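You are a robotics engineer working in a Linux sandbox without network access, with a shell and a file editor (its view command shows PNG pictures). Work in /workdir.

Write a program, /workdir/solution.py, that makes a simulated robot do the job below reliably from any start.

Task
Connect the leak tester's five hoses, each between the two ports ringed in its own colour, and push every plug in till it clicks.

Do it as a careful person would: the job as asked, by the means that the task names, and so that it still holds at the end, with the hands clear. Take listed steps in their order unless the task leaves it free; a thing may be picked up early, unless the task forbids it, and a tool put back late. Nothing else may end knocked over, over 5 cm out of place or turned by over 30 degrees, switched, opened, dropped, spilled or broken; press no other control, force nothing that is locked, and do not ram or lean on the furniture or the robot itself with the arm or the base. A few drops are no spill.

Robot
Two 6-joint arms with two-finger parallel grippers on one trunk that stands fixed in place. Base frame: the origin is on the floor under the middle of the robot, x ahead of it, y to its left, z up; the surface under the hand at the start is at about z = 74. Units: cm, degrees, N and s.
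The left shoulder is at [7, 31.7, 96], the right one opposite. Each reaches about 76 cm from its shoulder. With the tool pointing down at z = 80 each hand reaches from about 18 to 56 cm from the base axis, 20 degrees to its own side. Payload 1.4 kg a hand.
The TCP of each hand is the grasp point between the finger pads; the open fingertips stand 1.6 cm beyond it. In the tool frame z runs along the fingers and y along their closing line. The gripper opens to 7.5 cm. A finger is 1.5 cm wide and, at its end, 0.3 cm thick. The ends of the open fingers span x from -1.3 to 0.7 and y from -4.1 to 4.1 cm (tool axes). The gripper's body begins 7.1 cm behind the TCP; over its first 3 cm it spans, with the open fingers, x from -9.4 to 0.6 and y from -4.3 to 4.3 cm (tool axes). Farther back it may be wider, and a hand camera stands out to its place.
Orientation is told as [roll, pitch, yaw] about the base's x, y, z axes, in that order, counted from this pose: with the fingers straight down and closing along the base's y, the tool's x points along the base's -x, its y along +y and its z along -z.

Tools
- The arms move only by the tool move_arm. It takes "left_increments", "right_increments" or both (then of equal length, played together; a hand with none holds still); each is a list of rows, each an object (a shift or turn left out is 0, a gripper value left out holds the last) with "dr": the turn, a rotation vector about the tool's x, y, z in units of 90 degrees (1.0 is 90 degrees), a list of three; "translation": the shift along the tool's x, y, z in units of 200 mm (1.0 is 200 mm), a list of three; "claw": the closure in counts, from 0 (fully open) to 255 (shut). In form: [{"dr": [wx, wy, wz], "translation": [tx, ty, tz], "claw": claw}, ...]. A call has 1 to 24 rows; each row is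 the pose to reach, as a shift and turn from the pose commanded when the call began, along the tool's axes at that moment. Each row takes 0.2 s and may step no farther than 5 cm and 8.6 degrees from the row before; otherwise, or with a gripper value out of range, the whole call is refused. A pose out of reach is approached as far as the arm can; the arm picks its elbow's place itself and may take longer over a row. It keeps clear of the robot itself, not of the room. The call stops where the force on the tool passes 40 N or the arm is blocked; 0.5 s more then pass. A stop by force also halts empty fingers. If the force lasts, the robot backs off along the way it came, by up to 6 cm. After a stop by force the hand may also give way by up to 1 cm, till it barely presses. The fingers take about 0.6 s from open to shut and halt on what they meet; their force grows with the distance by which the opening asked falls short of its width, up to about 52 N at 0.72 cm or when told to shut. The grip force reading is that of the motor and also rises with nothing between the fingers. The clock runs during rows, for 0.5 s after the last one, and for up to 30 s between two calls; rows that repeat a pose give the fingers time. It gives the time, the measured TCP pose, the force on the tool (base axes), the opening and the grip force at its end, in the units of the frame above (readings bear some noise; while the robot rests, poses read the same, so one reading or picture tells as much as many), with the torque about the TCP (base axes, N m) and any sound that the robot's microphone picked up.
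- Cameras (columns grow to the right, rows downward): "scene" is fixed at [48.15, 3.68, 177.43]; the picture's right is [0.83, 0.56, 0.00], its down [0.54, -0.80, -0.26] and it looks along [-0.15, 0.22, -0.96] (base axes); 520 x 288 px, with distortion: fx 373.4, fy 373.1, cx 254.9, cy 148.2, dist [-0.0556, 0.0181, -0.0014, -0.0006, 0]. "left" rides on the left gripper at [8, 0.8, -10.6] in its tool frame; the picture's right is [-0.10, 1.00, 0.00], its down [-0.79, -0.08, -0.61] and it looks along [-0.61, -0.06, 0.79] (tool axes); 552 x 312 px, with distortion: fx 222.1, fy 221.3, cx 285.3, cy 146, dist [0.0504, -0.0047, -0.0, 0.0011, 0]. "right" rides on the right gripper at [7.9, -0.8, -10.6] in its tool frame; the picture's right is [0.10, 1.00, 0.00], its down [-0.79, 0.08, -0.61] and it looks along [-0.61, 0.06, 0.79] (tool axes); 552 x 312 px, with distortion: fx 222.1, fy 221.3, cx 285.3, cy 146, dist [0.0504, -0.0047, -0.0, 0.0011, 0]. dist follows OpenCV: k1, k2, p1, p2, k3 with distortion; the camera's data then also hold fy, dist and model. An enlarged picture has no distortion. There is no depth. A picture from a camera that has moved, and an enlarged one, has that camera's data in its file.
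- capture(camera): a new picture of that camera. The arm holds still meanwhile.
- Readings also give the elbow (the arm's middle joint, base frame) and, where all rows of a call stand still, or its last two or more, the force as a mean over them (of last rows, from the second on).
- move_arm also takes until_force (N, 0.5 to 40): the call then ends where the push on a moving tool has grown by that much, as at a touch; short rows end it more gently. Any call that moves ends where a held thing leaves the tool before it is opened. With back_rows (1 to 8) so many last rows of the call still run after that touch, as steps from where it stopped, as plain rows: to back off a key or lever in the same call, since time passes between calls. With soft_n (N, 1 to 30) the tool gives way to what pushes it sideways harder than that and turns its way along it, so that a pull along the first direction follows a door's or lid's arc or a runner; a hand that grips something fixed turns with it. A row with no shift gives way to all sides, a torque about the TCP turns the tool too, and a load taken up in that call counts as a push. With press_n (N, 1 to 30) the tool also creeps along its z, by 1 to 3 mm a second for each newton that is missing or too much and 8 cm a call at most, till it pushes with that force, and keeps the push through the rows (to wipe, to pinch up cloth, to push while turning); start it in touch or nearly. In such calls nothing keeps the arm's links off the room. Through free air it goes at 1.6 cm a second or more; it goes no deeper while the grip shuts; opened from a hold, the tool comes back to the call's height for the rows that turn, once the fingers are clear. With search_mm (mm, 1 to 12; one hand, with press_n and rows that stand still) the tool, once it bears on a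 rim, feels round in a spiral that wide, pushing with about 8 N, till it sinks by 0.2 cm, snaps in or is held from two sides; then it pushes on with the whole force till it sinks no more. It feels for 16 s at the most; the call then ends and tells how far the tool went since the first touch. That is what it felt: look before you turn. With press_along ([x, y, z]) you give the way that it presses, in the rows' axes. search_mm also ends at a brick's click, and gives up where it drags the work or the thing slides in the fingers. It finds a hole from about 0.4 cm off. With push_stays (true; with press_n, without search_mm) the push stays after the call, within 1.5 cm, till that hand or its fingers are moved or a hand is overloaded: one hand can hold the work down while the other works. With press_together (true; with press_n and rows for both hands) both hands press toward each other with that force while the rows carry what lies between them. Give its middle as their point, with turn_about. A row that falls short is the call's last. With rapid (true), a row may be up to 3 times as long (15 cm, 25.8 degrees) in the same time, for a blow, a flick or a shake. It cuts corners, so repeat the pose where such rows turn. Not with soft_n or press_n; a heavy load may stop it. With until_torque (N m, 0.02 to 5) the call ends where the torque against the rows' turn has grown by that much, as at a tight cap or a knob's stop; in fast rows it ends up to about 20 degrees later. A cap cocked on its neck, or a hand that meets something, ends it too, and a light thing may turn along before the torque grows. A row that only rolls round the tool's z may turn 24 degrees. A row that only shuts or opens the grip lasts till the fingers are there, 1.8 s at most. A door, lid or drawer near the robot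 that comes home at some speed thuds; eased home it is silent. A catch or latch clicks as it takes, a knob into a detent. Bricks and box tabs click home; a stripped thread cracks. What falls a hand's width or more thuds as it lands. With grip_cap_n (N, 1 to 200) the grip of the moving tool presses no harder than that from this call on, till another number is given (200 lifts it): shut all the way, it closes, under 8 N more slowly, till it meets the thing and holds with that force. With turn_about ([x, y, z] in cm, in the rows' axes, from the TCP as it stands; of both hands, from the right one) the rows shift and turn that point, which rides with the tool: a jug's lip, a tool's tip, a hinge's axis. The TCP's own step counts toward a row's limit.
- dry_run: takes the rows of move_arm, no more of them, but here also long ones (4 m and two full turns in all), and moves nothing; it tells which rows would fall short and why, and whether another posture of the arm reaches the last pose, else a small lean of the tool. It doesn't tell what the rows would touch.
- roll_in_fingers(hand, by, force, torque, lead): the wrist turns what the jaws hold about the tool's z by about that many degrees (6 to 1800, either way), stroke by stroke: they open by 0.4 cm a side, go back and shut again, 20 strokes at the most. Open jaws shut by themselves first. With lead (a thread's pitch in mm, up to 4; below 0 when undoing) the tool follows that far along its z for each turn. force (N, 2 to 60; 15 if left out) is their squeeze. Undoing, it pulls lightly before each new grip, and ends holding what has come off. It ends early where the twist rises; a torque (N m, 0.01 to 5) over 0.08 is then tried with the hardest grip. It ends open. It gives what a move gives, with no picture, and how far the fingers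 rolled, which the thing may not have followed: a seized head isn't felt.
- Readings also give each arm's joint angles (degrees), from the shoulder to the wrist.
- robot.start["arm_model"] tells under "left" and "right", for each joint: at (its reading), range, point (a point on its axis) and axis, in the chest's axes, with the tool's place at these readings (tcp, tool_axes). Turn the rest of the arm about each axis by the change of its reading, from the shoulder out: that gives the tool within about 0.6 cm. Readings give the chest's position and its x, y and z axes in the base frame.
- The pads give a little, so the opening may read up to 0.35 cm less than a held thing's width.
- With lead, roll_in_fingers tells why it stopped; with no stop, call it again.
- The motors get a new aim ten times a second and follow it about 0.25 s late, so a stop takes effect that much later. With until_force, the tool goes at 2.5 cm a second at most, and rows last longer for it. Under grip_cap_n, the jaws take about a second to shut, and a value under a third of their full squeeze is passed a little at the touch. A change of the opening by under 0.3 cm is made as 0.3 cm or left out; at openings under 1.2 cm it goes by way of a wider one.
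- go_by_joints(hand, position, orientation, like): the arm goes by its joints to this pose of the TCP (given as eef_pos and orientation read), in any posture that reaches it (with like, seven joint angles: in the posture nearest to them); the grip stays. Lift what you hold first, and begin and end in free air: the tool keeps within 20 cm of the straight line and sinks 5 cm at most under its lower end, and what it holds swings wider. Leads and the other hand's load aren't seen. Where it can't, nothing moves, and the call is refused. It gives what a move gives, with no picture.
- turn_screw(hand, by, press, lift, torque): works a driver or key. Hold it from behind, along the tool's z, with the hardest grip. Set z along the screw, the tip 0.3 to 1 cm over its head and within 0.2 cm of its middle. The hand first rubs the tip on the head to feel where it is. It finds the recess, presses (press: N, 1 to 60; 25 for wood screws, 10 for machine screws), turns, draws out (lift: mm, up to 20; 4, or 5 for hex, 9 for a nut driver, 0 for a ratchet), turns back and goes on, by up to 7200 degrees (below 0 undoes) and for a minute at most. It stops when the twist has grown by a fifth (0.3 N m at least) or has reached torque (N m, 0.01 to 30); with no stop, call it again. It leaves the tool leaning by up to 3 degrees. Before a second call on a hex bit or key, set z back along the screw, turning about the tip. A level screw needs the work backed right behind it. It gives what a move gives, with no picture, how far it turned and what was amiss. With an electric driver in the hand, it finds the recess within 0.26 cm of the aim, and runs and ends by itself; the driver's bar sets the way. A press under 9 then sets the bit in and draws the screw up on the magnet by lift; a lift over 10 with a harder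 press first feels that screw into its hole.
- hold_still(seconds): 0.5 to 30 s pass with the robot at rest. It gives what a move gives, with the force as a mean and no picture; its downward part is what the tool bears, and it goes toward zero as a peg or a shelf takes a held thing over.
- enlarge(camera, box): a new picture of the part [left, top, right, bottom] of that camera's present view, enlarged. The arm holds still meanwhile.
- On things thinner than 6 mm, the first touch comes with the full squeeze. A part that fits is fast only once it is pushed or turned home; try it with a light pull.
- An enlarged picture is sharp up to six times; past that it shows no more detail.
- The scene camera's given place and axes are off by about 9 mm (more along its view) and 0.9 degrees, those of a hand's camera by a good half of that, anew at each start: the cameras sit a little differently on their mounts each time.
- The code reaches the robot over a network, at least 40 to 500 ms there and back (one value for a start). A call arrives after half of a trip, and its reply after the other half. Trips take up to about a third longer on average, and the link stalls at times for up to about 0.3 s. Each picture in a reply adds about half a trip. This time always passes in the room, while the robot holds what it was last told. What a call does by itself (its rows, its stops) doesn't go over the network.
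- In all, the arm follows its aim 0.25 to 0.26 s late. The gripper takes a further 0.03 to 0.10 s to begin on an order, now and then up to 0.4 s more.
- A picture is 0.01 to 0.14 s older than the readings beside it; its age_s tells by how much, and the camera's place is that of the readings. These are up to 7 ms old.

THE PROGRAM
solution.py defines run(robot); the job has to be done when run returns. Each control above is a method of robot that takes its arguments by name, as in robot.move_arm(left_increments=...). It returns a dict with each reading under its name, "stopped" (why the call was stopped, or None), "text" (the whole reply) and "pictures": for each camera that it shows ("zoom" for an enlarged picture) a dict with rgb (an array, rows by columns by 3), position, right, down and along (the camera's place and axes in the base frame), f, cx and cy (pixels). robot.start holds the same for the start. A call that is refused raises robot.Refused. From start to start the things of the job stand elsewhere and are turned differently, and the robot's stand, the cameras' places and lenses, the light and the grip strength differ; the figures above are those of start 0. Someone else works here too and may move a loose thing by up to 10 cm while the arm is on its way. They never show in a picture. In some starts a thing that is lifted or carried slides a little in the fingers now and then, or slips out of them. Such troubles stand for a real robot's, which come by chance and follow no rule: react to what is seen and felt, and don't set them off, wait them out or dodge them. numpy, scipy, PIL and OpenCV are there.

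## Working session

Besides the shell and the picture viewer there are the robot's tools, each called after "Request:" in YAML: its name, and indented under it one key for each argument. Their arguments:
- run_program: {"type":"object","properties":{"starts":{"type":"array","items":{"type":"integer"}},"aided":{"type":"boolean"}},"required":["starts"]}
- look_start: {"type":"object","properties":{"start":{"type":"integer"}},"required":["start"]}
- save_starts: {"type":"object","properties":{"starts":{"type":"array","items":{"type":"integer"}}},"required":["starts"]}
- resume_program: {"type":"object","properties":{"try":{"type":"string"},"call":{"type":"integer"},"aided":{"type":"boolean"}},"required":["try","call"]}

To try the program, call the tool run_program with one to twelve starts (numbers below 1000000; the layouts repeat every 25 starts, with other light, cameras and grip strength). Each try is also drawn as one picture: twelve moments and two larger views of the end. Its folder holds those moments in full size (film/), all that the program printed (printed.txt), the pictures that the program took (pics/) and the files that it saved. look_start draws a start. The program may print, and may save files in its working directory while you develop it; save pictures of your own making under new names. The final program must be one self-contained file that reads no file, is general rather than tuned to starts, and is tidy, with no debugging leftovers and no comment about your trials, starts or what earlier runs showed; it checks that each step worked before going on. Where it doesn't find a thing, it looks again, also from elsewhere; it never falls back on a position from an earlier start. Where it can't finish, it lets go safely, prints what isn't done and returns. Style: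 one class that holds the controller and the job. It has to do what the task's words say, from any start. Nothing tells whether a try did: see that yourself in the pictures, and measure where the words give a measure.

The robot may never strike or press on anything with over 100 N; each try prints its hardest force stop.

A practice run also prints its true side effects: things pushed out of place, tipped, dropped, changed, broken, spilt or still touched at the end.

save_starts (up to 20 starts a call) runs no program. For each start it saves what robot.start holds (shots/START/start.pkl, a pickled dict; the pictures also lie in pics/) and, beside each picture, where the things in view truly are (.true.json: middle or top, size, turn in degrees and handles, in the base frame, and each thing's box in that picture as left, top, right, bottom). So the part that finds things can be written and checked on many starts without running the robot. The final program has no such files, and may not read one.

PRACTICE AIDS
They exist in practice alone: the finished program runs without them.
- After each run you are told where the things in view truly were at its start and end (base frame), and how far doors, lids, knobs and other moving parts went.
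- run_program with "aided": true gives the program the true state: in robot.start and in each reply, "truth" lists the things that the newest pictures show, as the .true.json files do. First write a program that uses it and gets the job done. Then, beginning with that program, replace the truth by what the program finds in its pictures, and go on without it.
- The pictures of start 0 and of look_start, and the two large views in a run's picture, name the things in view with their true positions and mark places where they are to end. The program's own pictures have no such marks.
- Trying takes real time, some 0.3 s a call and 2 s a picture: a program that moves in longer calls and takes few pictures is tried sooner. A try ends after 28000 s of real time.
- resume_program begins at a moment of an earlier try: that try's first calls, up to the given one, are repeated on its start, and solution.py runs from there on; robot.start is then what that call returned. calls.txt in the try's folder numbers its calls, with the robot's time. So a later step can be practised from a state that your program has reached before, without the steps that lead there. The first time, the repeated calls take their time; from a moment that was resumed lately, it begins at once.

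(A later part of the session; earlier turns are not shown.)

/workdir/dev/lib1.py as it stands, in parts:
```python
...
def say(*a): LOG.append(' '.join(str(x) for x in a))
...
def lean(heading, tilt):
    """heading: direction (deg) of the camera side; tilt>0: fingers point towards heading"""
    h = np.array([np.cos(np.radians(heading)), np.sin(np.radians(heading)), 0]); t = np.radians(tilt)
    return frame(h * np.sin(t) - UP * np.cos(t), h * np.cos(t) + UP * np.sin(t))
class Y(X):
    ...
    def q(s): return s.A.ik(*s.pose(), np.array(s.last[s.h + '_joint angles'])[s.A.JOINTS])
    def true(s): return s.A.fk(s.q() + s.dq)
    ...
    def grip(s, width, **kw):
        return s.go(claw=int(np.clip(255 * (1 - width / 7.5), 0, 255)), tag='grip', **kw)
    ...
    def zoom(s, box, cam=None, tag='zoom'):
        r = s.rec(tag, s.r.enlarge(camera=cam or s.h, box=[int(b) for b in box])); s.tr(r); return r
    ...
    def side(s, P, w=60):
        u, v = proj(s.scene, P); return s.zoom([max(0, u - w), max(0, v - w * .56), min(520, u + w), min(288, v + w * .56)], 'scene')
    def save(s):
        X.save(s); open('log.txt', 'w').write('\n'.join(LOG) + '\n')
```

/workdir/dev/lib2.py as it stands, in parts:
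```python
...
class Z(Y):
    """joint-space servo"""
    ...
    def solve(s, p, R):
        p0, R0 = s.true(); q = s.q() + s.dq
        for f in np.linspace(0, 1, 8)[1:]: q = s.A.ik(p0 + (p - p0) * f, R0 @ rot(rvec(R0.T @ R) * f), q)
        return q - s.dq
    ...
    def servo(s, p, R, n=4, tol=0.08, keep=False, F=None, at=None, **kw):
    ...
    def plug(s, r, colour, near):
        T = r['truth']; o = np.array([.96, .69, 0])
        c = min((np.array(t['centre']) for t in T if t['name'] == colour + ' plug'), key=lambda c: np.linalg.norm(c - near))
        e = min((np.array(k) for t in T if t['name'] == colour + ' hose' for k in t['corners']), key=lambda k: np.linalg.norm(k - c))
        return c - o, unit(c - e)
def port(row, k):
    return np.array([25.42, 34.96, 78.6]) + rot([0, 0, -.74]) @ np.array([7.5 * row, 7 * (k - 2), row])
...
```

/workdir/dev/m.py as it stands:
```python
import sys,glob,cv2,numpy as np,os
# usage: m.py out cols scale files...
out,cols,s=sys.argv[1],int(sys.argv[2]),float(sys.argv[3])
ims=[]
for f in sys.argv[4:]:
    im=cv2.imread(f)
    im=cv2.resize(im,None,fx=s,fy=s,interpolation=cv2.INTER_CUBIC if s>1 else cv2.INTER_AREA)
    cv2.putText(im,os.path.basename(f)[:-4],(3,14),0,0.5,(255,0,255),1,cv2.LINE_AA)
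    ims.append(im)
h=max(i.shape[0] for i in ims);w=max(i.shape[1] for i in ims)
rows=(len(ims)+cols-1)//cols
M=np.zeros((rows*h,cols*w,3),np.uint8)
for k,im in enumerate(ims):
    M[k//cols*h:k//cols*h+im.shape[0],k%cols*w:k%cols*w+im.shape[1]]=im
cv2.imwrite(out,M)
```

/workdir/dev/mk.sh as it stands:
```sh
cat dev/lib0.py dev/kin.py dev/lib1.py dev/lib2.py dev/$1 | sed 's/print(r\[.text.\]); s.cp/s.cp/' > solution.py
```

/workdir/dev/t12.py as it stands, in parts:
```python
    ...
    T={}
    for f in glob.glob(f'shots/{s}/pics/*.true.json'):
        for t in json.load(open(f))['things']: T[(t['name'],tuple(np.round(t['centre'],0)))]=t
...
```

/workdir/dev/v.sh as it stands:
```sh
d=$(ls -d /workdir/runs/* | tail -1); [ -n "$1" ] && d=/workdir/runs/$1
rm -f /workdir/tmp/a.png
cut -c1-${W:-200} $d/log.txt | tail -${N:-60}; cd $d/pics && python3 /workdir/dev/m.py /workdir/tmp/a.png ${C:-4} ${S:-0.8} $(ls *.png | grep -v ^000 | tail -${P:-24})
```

View /workdir/tmp/a.png

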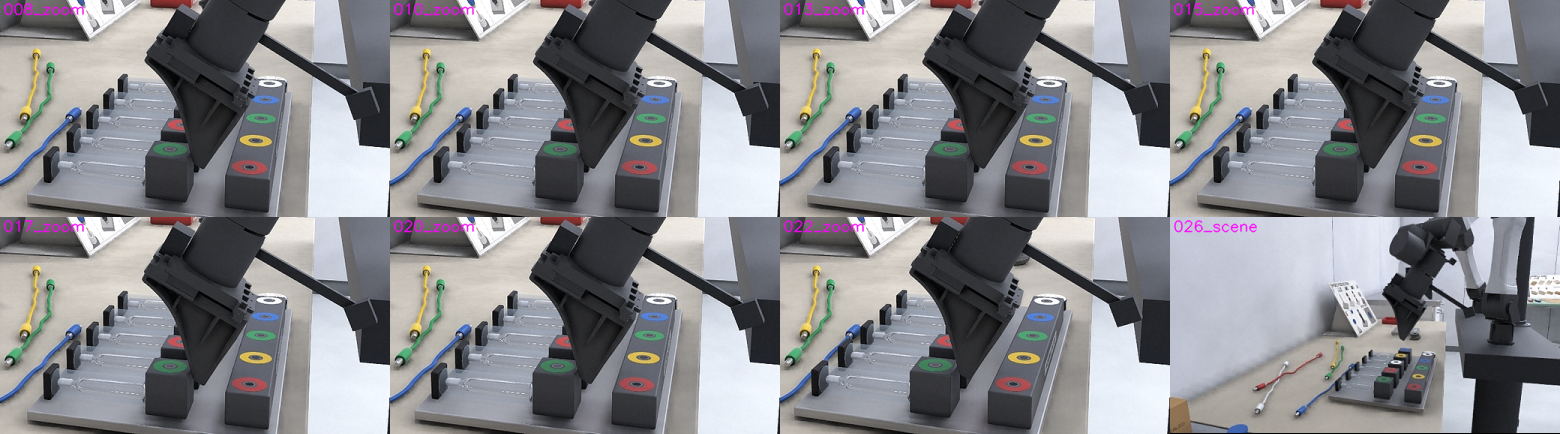

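```bash
cd /workdir; sed -i "s#glob.glob(f'shots/{s}/pics/\*.true.json'):#glob.glob(f'shots/{s}/pics/*.true.json')+glob.glob(f'shots/{s+25}/pics/*.true.json'):#" dev/t12.py; rm tmp/a.png; python3 dev/t12.py
```

```text
0 []
1 [('white', 59, [59, 70]), ('yellow', 62, [63, 66])]
2 [('red', 61, [61, 67]), ('white', 64, [65, 68])]
3 []
4 [('red', 61, [63, 65]), ('white', 60, [60, 66])]
5 []
6 [('yellow', 60, [61, 63])]
7 [('white', 59, [60, 64])]
8 [('red', 58, [58, 69]), ('white', 60, [59, 74]), ('yellow', 67, [67, 70])]
9 [('raised', 'red', [50.6, 52.6, 75.8], 98)]
10 []
11 [('red', 59, [58, 70]), ('white', 66, [66, 75]), ('yellow', 59, [60, 63])]
12 [('white', 58, [59, 64])]
13 [('red', 60, [62, 63]), ('white', 64, [65, 68]), ('yellow', 58, [58, 68])]
14 [('red', 60, [62, 63]), ('white', 67, [68, 71])]
15 [('white', 64, [65, 67])]
16 []
17 []
18 [('red', 58, [58, 69]), ('white', 63, [62, 72]), ('yellow', 66, [67, 69])]
19 [('white', 58, [61, 61]), ('yellow', 55, [57, 59])]
20 [('white', 71, [72, 74]), ('yellow', 59, [59, 66])]
21 []
22 []
23 [('yellow', 57, [57, 63])]
24 []
```

View /workdir/tmp/a.png

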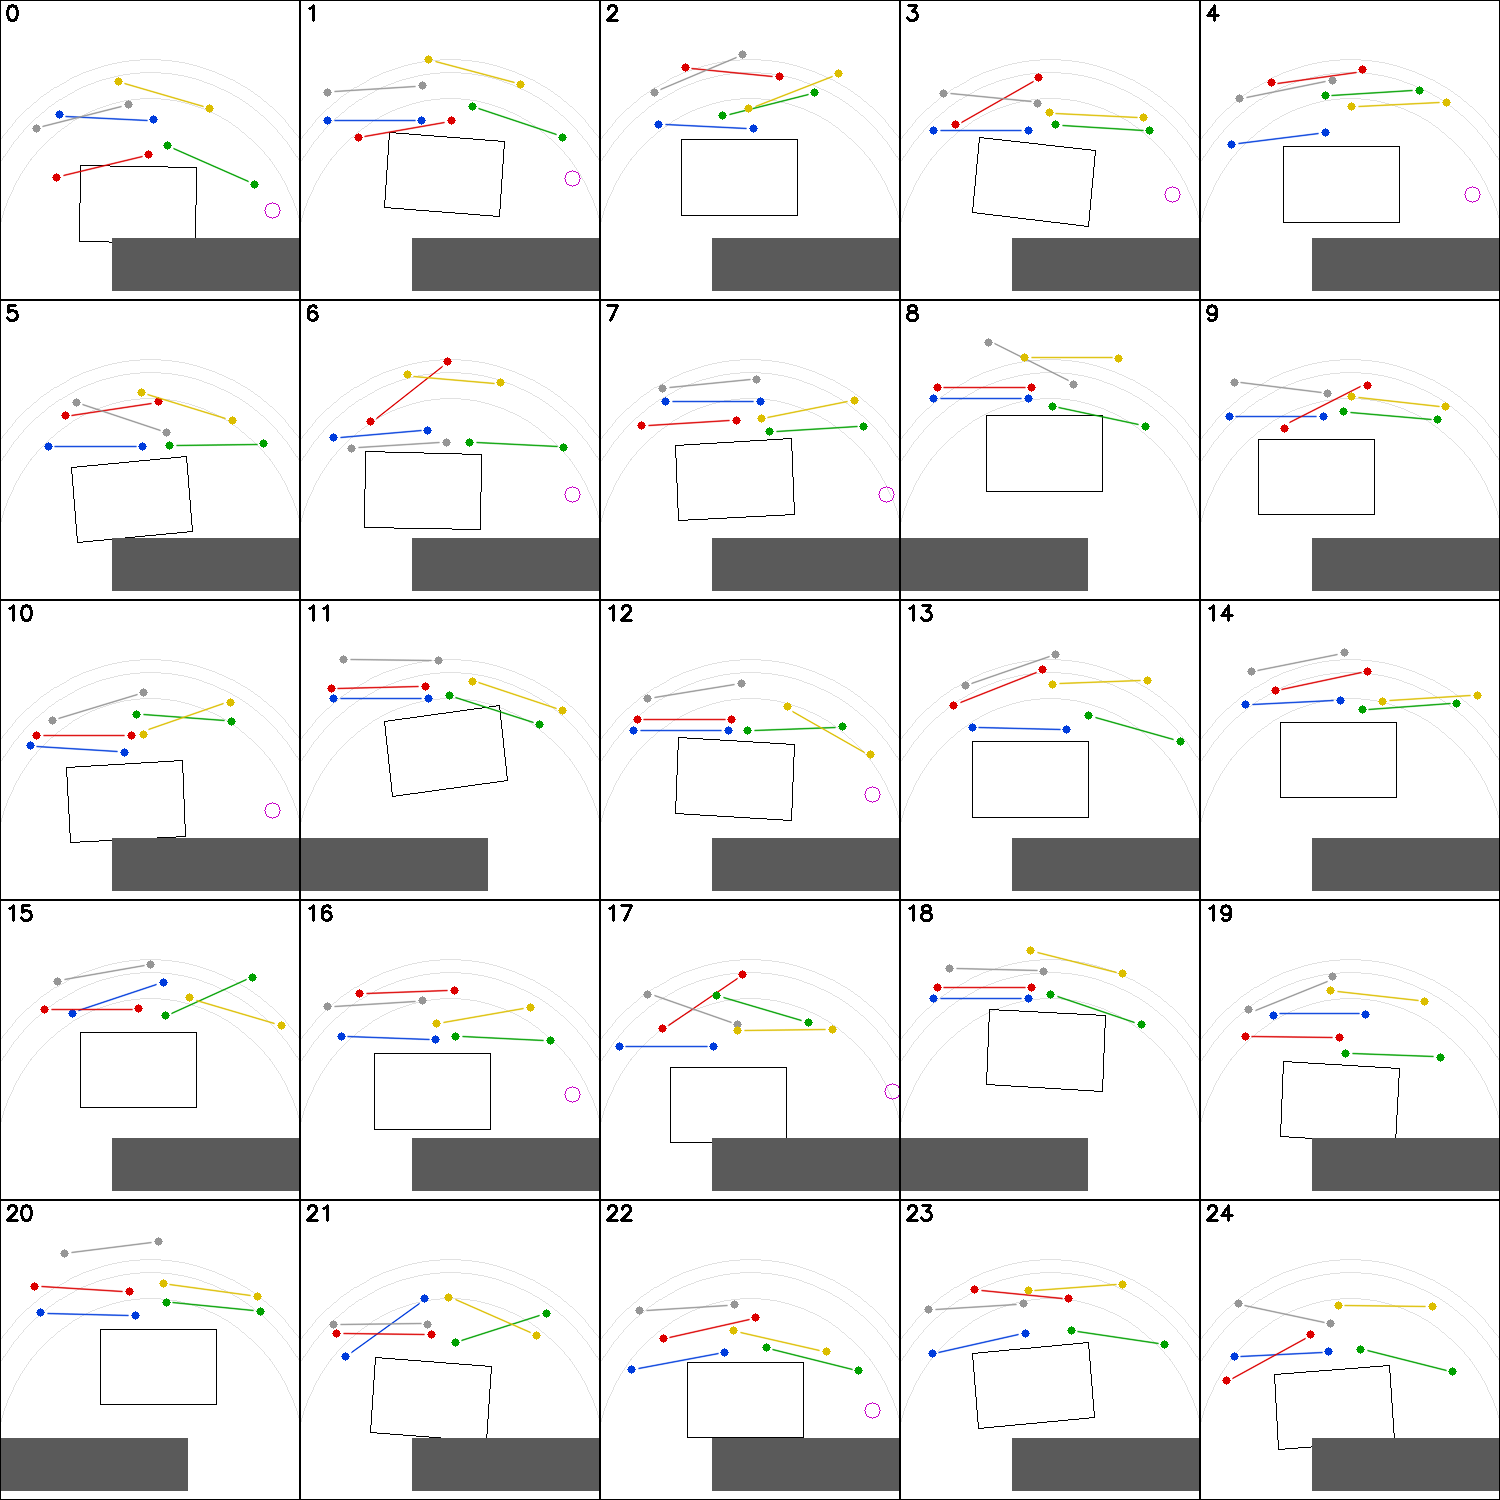

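```bash
cd /workdir; cat > dev/e13.py <<'E'
def run(robot):
    x = Z(robot, 'left', [0, 0.23, -0.02, 2.11, -2.06, 2.11]); x.watch = ['blue plug']
    L = pickle.load(open('/workdir/runs/014_start2/log.pkl', 'rb')); x.cp, x.cR = L[-1][2:]
    try:
        g = np.array([-0.3, 0, 1.0]); G = np.array([55.2, 26.0, 76.46]); R = lean(192, -35)
        x.servo(G + [0, 0, 12] - R @ g, R, n=1, claw=140)
        for h in (7, 4, 2, 0):
            x.servo(G + [0, 0, h] - R @ g, R, n=1, step=1, keep=True); x.bias += x.solve(G + [0, 0, h] - R @ g, R) - x.q()
            x.side(G + [-6, 0, 5], 70)
        x.zoom([200, 70, 380, 170])
        x.grip(0, hold=3, grip_cap_n=200)
        x.servo(G + [-3, 0, 6] - R @ g, R, n=1)
        x.zoom([200, 70, 380, 170]); r = x.side(G + [-6, 0, 6], 70)
        p, R = x.true(); c, a = x.plug(r, 'blue', p)
        tip, a = R.T @ (c + 2.3 * a - p), R.T @ a
        say('in hand', tip, a, np.degrees(np.arctan2(a[0], a[2])))
        R = lean(-90, 15); P = port(0, 1)
        x.servo([45, 26, 90], lean(-140, 0), n=1)
        x.servo(P + [0, 0, 4] - R @ tip, R, n=1)
        x.zoom([200, 70, 380, 170]); x.side(P + [0, 0, 8], 80)
    finally: x.save()
E
sh dev/mk.sh e13.py
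```

```text
(no output)
```

Request:
resume_program:
  try: "014_start2"
  call: 79
  aided: true

```text
start 2: the program ran to its end; ended at 101 s after 18 calls; force stops 0; side effects: none; picture: runs/021_start2/film.png
truly, at the start (base frame, cm): blue hose middle [51.1, 45.2, 74.4]; blue plug middle [51.8, 61.5, 74.7], turned 178.0 degrees; blue plug middle [50.6, 28.9, 74.7], turned -1.0 degrees; red hose middle [67.5, 36.1, 74.7]; red plug middle [69.6, 52.3, 74.7], turned -13.0 degrees; red plug middle [66.6, 19.8, 74.7], turned -179.0 degrees; white hose middle [67.7, 47.8, 74.4]; white plug middle [61.8, 63.1, 74.7], turned 19.0 degrees; white plug middle [73.5, 32.6, 74.7], turned -159.0 degrees; green hose middle [57.2, 23.4, 74.4]; green plug middle [54.6, 39.5, 74.7], turned 4.0 degrees; green plug middle [61.8, 7.8, 74.7], turned -159.0 degrees; yellow hose middle [61.9, 14.9, 74.4]; yellow plug middle [56.8, 30.4, 74.7], turned -162.0 degrees; yellow plug middle [67.6, -0.4, 74.7], turned 20.0 degrees; leak tester middle [35.2, 33.7, 76.8], turned -90.0 degrees
truly, at the end (base frame, cm): blue hose middle [44.3, 24.4, 81.5]; blue plug middle [58.7, 27.6, 75.4], turned -139.0 degrees; blue plug middle [33.7, 21.5, 80.7], turned -169.0 degrees; red hose middle [67.5, 36.1, 74.7]; red plug middle [69.6, 52.3, 74.7], turned -13.0 degrees; red plug middle [66.6, 19.8, 74.7], turned -179.0 degrees; white hose middle [67.7, 47.8, 74.4]; white plug middle [61.8, 63.1, 74.7], turned 19.0 degrees; white plug middle [73.5, 32.6, 74.7], turned -159.0 degrees; green hose middle [57.2, 23.4, 74.4]; green plug middle [54.6, 39.5, 74.7], turned 6.0 degrees; green plug middle [61.8, 7.8, 74.7], turned -161.0 degrees; yellow hose middle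 [63.4, 15.2, 74.5]; yellow plug middle [59.1, 30.9, 74.9], turned -6.0 degrees; yellow plug middle [69.1, 0.0, 74.7], turned -152.0 degrees; leak tester middle [35.2, 33.7, 76.8], turned -90.0 degrees
```

```bash
cd /workdir; W=150 C=3 S=.9 P=9 sh dev/v.sh
```

```text
1 servo0 clk 85.4 true [54.36 25.7  89.4 ] lag [-0.05 -0.13  0.3 ] F [-1.8, 0.7, -0.8] op 3.34 0.0 q [  7.  28.  93.  23. 103.  14.] None [] err [-0.0
2 servo0 clk 87.3 true [54.67 25.8  84.43] lag [ 0.25 -0.16  0.65] F [-0.4, 0.2, 0.6] op 3.34 0.1 q [  7.  33.  97.  13. 103.  14.] None [] err [ 0.27
    3 [([56.6, 27.1, 76.1], 53), ([33.7, 21.5, 80.7], 0)]
4 servo0 clk 89.2 true [54.24 25.87 80.83] lag [ 0.43 -0.16  0.67] F [0.9, 0.0, 1.8] op 3.34 0.1 q [  7.  37. 100.   8. 103.  14.] None [] err [-0.16 
    5 [([58.1, 27.5, 75.3], 78), ([33.7, 21.5, 80.7], 0)]
6 servo0 clk 90.6 true [54.47 25.7  79.4 ] lag [ 0.36 -0.26  0.67] F [-0.5, 1.0, 0.4] op 3.34 0.0 q [  7.  38. 101.   4. 103.  14.] None [] err [ 0.07
    7 [([58.3, 27.6, 75.2], 87), ([33.7, 21.5, 80.7], 0)]
8 servo0 clk 92.2 true [54.21 25.97 76.72] lag [ 0.29 -0.26  0.55] F [-1.6, -0.3, 0.3] op 3.34 0.0 q [  7.  42. 103.  -0. 103.  14.] None [] err [-0.1
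    9 [([57.5, 27.5, 75.1], 97), ([33.7, 21.5, 80.7], 0)]
    10 [([57.5, 27.5, 75.1], 97), ([33.7, 21.5, 80.7], 0)]
11 grip clk 94.7 true [54.34 25.95 76.75] lag [ 0.42 -0.28  0.59] F [-0.3, 0.1, 1.2] op 0.0 39.4 q [  7.  42. 103.  -1. 103.  14.] None []
12 servo0 clk 96.0 true [51.76 25.93 82.71] lag [ 0.36  0.1  -0.4 ] F [1.8, -0.4, -0.8] op 0.0 40.0 q [  8.  30. 107.   8. 103.  14.] None [] err [ 0.
    13 [([58.6, 27.5, 75.4], 72), ([33.7, 21.5, 80.7], 0)]
    14 [([58.7, 27.6, 75.4], 71), ([33.7, 21.5, 80.7], 0)]
in hand [-2.18 -0.34 11.3 ] [-0.6  -0.02  0.8 ] -37.05590361085939
15 servo0 clk 98.5 true [44.98 25.96 90.23] lag [-0.02 -0.04  0.24] F [0.1, 0.1, 0.2] op 0.0 40.2 q [ 2. 35. 76. 66. 92. 39.] None [] err [-0.02 -0.04
16 servo0 clk 100.7 true [25.09 29.1  94.07] lag [ 0.1   0.33 -0.01] F [0.6, 0.4, 0.4] op 0.0 39.6 q [-21. -12. 128.  67.  79.  65.] None [] err [ 0.1
    17 [([58.7, 27.6, 75.4], 71), ([33.7, 21.5, 80.7], 0)]
    18 [([58.7, 27.6, 75.4], 71), ([33.7, 21.5, 80.7], 0)]
```

View /workdir/tmp/a.png

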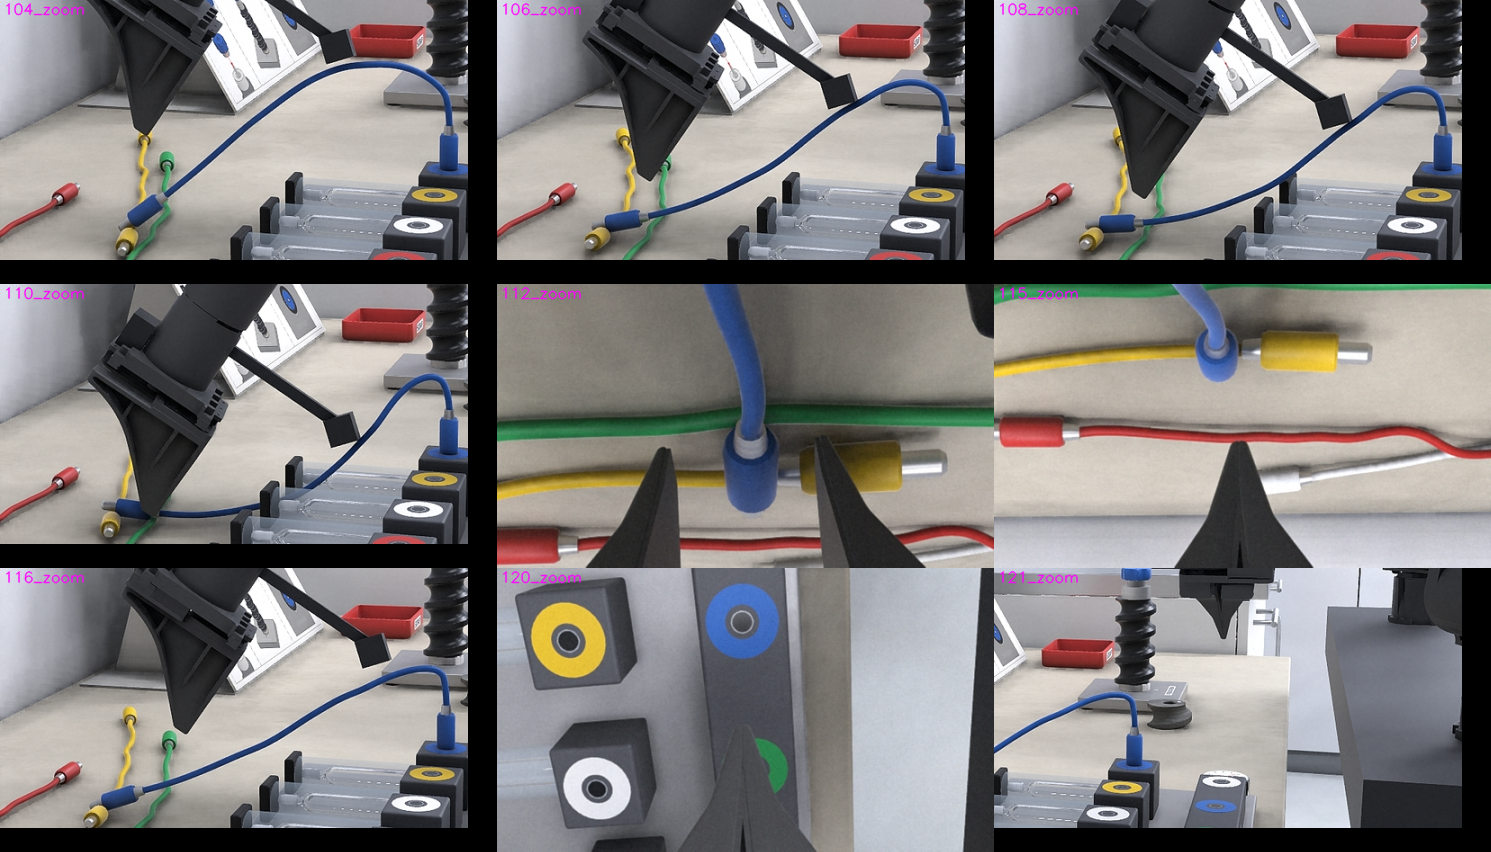

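```bash
cd /workdir; ls; ls dev; cat dev/lib0.py dev/kin.py dev/lib1.py dev/lib2.py; cat dev/mk.sh dev/v.sh
```

```text
dev
pics
runs
shots
solution.py
start0
tmp
e1.py
e10.py
e11.py
e12.py
e13.py
e2.py
e3.py
e4.py
e5.py
e6.py
e7.py
e8.py
e9.py
kin.py
lib0.py
lib1.py
lib2.py
m.py
mk.sh
rings.py
t1.py
t10.py
t11.py
t12.py
t2.py
t3.py
t4.py
t5.py
t6.py
t7.py
t8.py
t9.py
v.sh
import numpy as np, time, pickle, cv2
from scipy.spatial.transform import Rotation as Rot
np.set_printoptions(precision=2, suppress=True, linewidth=160)
DOWN = np.diag([-1., 1., -1.])
def rot(v): return Rot.from_rotvec(np.radians(v)).as_matrix()
def rvec(R): return np.degrees(Rot.from_matrix(R).as_rotvec())
def rpy(o): return Rot.from_euler('xyz', o, degrees=True).as_matrix() @ DOWN
def to_rpy(R): return Rot.from_matrix(R @ DOWN).as_euler('xyz', degrees=True)
class X:
    def __init__(s, robot, hand='left'):
        s.r = robot; s.h = hand; s.last = robot.start; s.log = []; s.claw = 0
        s.cp, s.cR = s.pose()
    def pose(s): return np.array(s.last[s.h + '_eef_pos'], float), rpy(s.last[s.h + '_orientation'])
    def rec(s, tag, r):
        if s.h + '_eef_pos' in r: s.last = r
        s.log.append((tag, r, s.cp.copy(), s.cR.copy()))
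        return r
    def show(s, tag, t0=None):
        p, R = s.pose(); r = s.last; h = s.h
        print(tag, 'clk', r['clock'], 'p', p, 'err', p - s.cp, 'rerr', rvec(R @ s.cR.T), 'F', r[h + '_ft_force'], 'op', r[h + '_opening'], r[h+'_gripper_force'], 'q', r[h + '_joint angles'], r['stopped'], list(r.get('pictures', {})), '' if t0 is None else round(time.time() - t0, 1))
    def go(s, p=None, R=None, claw=None, step=3., astep=8., hold=0, tag='go', **kw):
        p = s.cp if p is None else np.array(p, float); R = s.cR if R is None else R
        if claw is not None: s.claw = claw
        while True:
            t0 = time.time()
            d = s.cR.T @ (p - s.cp); w = rvec(s.cR.T @ R)
            n = max(1, int(np.ceil(max(np.linalg.norm(d) / step, np.linalg.norm(w) / astep))))
            m = min(n, 24 - hold)
            fr = [(i + 1) / n for i in range(m)] + [m / n] * hold
            rows = [dict(dr=list(w * f / 90), translation=list(d * f / 20), claw=int(s.claw)) for f in fr]
            r = s.r.move_arm(**{s.h + '_increments': rows}, **kw)
            s.cp = s.cp + s.cR @ d * m / n; s.cR = s.cR @ rot(w * m / n)
            s.rec(tag, r); s.show(tag, t0)
            if r['stopped']:
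                print(r['text']); s.cp, s.cR = s.pose(); return r
            if m == n: return r
    def cap(s, cam=None, tag='cap'):
        t0 = time.time(); r = s.rec(tag, s.r.capture(camera=cam or s.h)); print(tag, round(time.time() - t0, 1)); return r
    def zoom(s, box, cam=None, tag='zoom'):
        t0 = time.time(); r = s.rec(tag, s.r.enlarge(camera=cam or s.h, box=[int(b) for b in box])); print(tag, r['pictures']['zoom']['rgb'].shape, round(time.time() - t0, 1)); return r
    def save(s): pickle.dump(s.log, open('log.pkl', 'wb'))
def proj(pic, P):
    d = np.asarray(P, float) - pic['position']
    x, y, z = d @ pic['right'], d @ pic['down'], d @ pic['along']
    return np.array([pic['cx'] + pic['f'] * x / z, pic['cy'] + pic['f'] * y / z])
class Arm:
    """Kinematics of one arm, from the robot's arm model."""
    JOINTS = [0, 1, 3, 4, 5, 6]

    def __init__(self, model, chest):
        j = self.JOINTS
        self.at = np.array(model['at'], float)[j]
        self.limits = np.array(model['range'], float)[j]
        self.points = np.array(model['point'], float)[j] + chest
        axes = np.array(model['axis'], float)[j]
        self.axes = axes / np.linalg.norm(axes, axis=1)[:, None]
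        self.tcp = np.array(model['tcp'], float) + chest
        u, _, v = np.linalg.svd(np.array(model['tool_axes'], float).T)
        self.tool = u @ v
        self.K = np.array([[[0, -a[2], a[1]], [a[2], 0, -a[0]], [-a[1], a[0], 0]] for a in self.axes])
        self.K2 = self.K @ self.K

    def fk(self, q, full=False):
        a = np.radians(q - self.at)
        Q = np.eye(3) + np.sin(a)[:, None, None] * self.K + (1 - np.cos(a))[:, None, None] * self.K2
        R, t, axes, points = np.eye(3), np.zeros(3), [], []
        for j in range(6):
            axes.append(R @ self.axes[j])
            points.append(R @ self.points[j] + t)
            R = R @ Q[j]
            t = points[-1] - R @ self.points[j]
        pose = R @ self.tcp + t, R @ self.tool
        return pose + (np.array(axes), np.array(points)) if full else pose

    def ik(self, p, R, q):
        q = np.array(q, float)
        for _ in range(30):
            p0, R0, axes, points = self.fk(q, True)
            e = np.r_[p - p0, 20 * np.radians(rvec(R @ R0.T))]
            if abs(e).max() < 1e-3: break
            Jm = np.r_[np.cross(axes, p0 - points).T, 20 * axes.T]
            d = np.degrees(np.linalg.solve(Jm.T @ Jm + 0.01 * np.eye(6), Jm.T @ e))
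            q += d * min(1, 25 / abs(d).max())
        return q
LOG = []
def say(*a): LOG.append(' '.join(str(x) for x in a))
def unit(v): v = np.asarray(v, float); return v / np.linalg.norm(v)
UP = np.array([0, 0, 1.])
def frame(z, x):
    z = unit(z); x = unit(x - z * (z @ x)); return np.stack([x, np.cross(z, x), z], 1)
def lean(heading, tilt):
    """heading: direction (deg) of the camera side; tilt>0: fingers point towards heading"""
    h = np.array([np.cos(np.radians(heading)), np.sin(np.radians(heading)), 0]); t = np.radians(tilt)
    return frame(h * np.sin(t) - UP * np.cos(t), h * np.cos(t) + UP * np.sin(t))
class Y(X):
    def __init__(s, robot, hand, dq, model=None):
        X.__init__(s, robot, hand)
        s.A = Arm(model or robot.start['arm_model'][hand], np.array([0, 0, 96.])); s.dq = np.array(dq)
    def q(s): return s.A.ik(*s.pose(), np.array(s.last[s.h + '_joint angles'])[s.A.JOINTS])
    def true(s): return s.A.fk(s.q() + s.dq)
    def show(s, tag, t0=None):
        p, R = s.true(); r = s.last; h = s.h
        say(len(s.log), tag, 'clk', r['clock'], 'true', p, 'lag', s.pose()[0] - s.cp, 'F', r[h + '_ft_force'], 'op', r[h + '_opening'], r[h+'_gripper_force'], 'q', s.q().round(0), r['stopped'], [l for l in r['text'].split('\n') if not l.startswith(('left', 'right', 'chest', 'clock', 'truth', 'stopped'))])
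    def to(s, p=None, R=None, fix=0, **kw):
        p0, R0 = s.true(); p = p0 if p is None else np.array(p, float); R = R0 if R is None else R
        q = s.q() + s.dq
        for f in np.linspace(0, 1, 8)[1:]: q = s.A.ik(p0 + (p - p0) * f, R0 @ rot(rvec(R0.T @ R) * f), q)
        pr, Rr = s.A.fk(q - s.dq)
        r = s.go(pr, Rr, **kw)
        for i in range(fix):
            pm, Rm = s.pose()
            if np.linalg.norm(pm - pr) < 0.08: break
            r = s.go(s.cp + pr - pm, Rr @ Rm.T @ s.cR, tag='fix')
        return r
    def by(s, d, **kw): return s.go(s.cp + np.array(d, float), **kw)
    def grip(s, width, **kw):
        return s.go(claw=int(np.clip(255 * (1 - width / 7.5), 0, 255)), tag='grip', **kw)
    def cap(s, cam=None, tag='cap'):
        r = s.rec(tag, s.r.capture(camera=cam or s.h)); s.tr(r); return r
    def zoom(s, box, cam=None, tag='zoom'):
        r = s.rec(tag, s.r.enlarge(camera=cam or s.h, box=[int(b) for b in box])); s.tr(r); return r
    def tr(s, r):
        say('   ', len(s.log), [(t['centre'], t.get('tilt')) for t in r.get('truth', []) if t['name'] in getattr(s, 'watch', ())])
    def side(s, P, w=60):
        u, v = proj(s.scene, P); return s.zoom([max(0, u - w), max(0, v - w * .56), min(520, u + w), min(288, v + w * .56)], 'scene')
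    def save(s):
        X.save(s); open('log.txt', 'w').write('\n'.join(LOG) + '\n')
KP = np.array([80, 80, 80, 10, 10, 10.])
class Z(Y):
    """joint-space servo"""
    def __init__(s, robot, hand, dq):
        s0 = pickle.load(open('/workdir/shots/2/start.pkl', 'rb')) if 'scene' not in robot.start.get('pictures', {}) else robot.start
        Y.__init__(s, robot, hand, dq, s0['arm_model'][hand]); s.scene = s0['pictures']['scene']; s.bias = np.zeros(6)
    def solve(s, p, R):
        p0, R0 = s.true(); q = s.q() + s.dq
        for f in np.linspace(0, 1, 8)[1:]: q = s.A.ik(p0 + (p - p0) * f, R0 @ rot(rvec(R0.T @ R) * f), q)
        return q - s.dq
    def give(s, q, F, at):
        p, R, ax, pt = s.A.fk(q, True)
        return np.degrees(np.cross(ax, (at - pt) / 100) @ F / KP)
    def servo(s, p, R, n=4, tol=0.08, keep=False, F=None, at=None, **kw):
        q = s.solve(np.array(p, float), R)
        if not keep: s.bias = np.zeros(6)
        ff = 0 if F is None else s.give(q, np.array(F, float), p if at is None else at)
        gain = np.ones(6); prev = None
        for i in range(n):
            r = s.go(*s.A.fk(q + s.bias + ff), tag='servo%d' % i, **kw)
            pm, Rm = s.true(); err = q - s.q()
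            LOG[-1] += ' err %s %s' % (pm - p, rvec(Rm @ R.T))
            if r['stopped'] or (np.linalg.norm(pm - p) < tol and np.linalg.norm(rvec(Rm @ R.T)) < 1): break
            if prev is not None: gain = np.where((abs(err - prev) < .3 * abs(prev)) & (abs(err) > .04), np.minimum(gain * 2, 4), 1)
            s.bias = s.bias + np.clip(gain * err, -np.maximum(abs(err), .6), np.maximum(abs(err), .6)); prev = err
        return r
    def plug(s, r, colour, near):
        T = r['truth']; o = np.array([.96, .69, 0])
        c = min((np.array(t['centre']) for t in T if t['name'] == colour + ' plug'), key=lambda c: np.linalg.norm(c - near))
        e = min((np.array(k) for t in T if t['name'] == colour + ' hose' for k in t['corners']), key=lambda k: np.linalg.norm(k - c))
        return c - o, unit(c - e)
def port(row, k):
    return np.array([25.42, 34.96, 78.6]) + rot([0, 0, -.74]) @ np.array([7.5 * row, 7 * (k - 2), row])
def on(x, y, z):
    return np.array([25.42, 34.96, 0]) + rot([0, 0, -.74]) @ np.array([x, y, z])
cat dev/lib0.py dev/kin.py dev/lib1.py dev/lib2.py dev/$1 | sed 's/print(r\[.text.\]); s.cp/s.cp/' > solution.py
d=$(ls -d /workdir/runs/* | tail -1); [ -n "$1" ] && d=/workdir/runs/$1
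rm -f /workdir/tmp/a.png
cut -c1-${W:-200} $d/log.txt | tail -${N:-60}; cd $d/pics && python3 /workdir/dev/m.py /workdir/tmp/a.png ${C:-4} ${S:-0.8} $(ls *.png | grep -v ^000 | tail -${P:-24})
```

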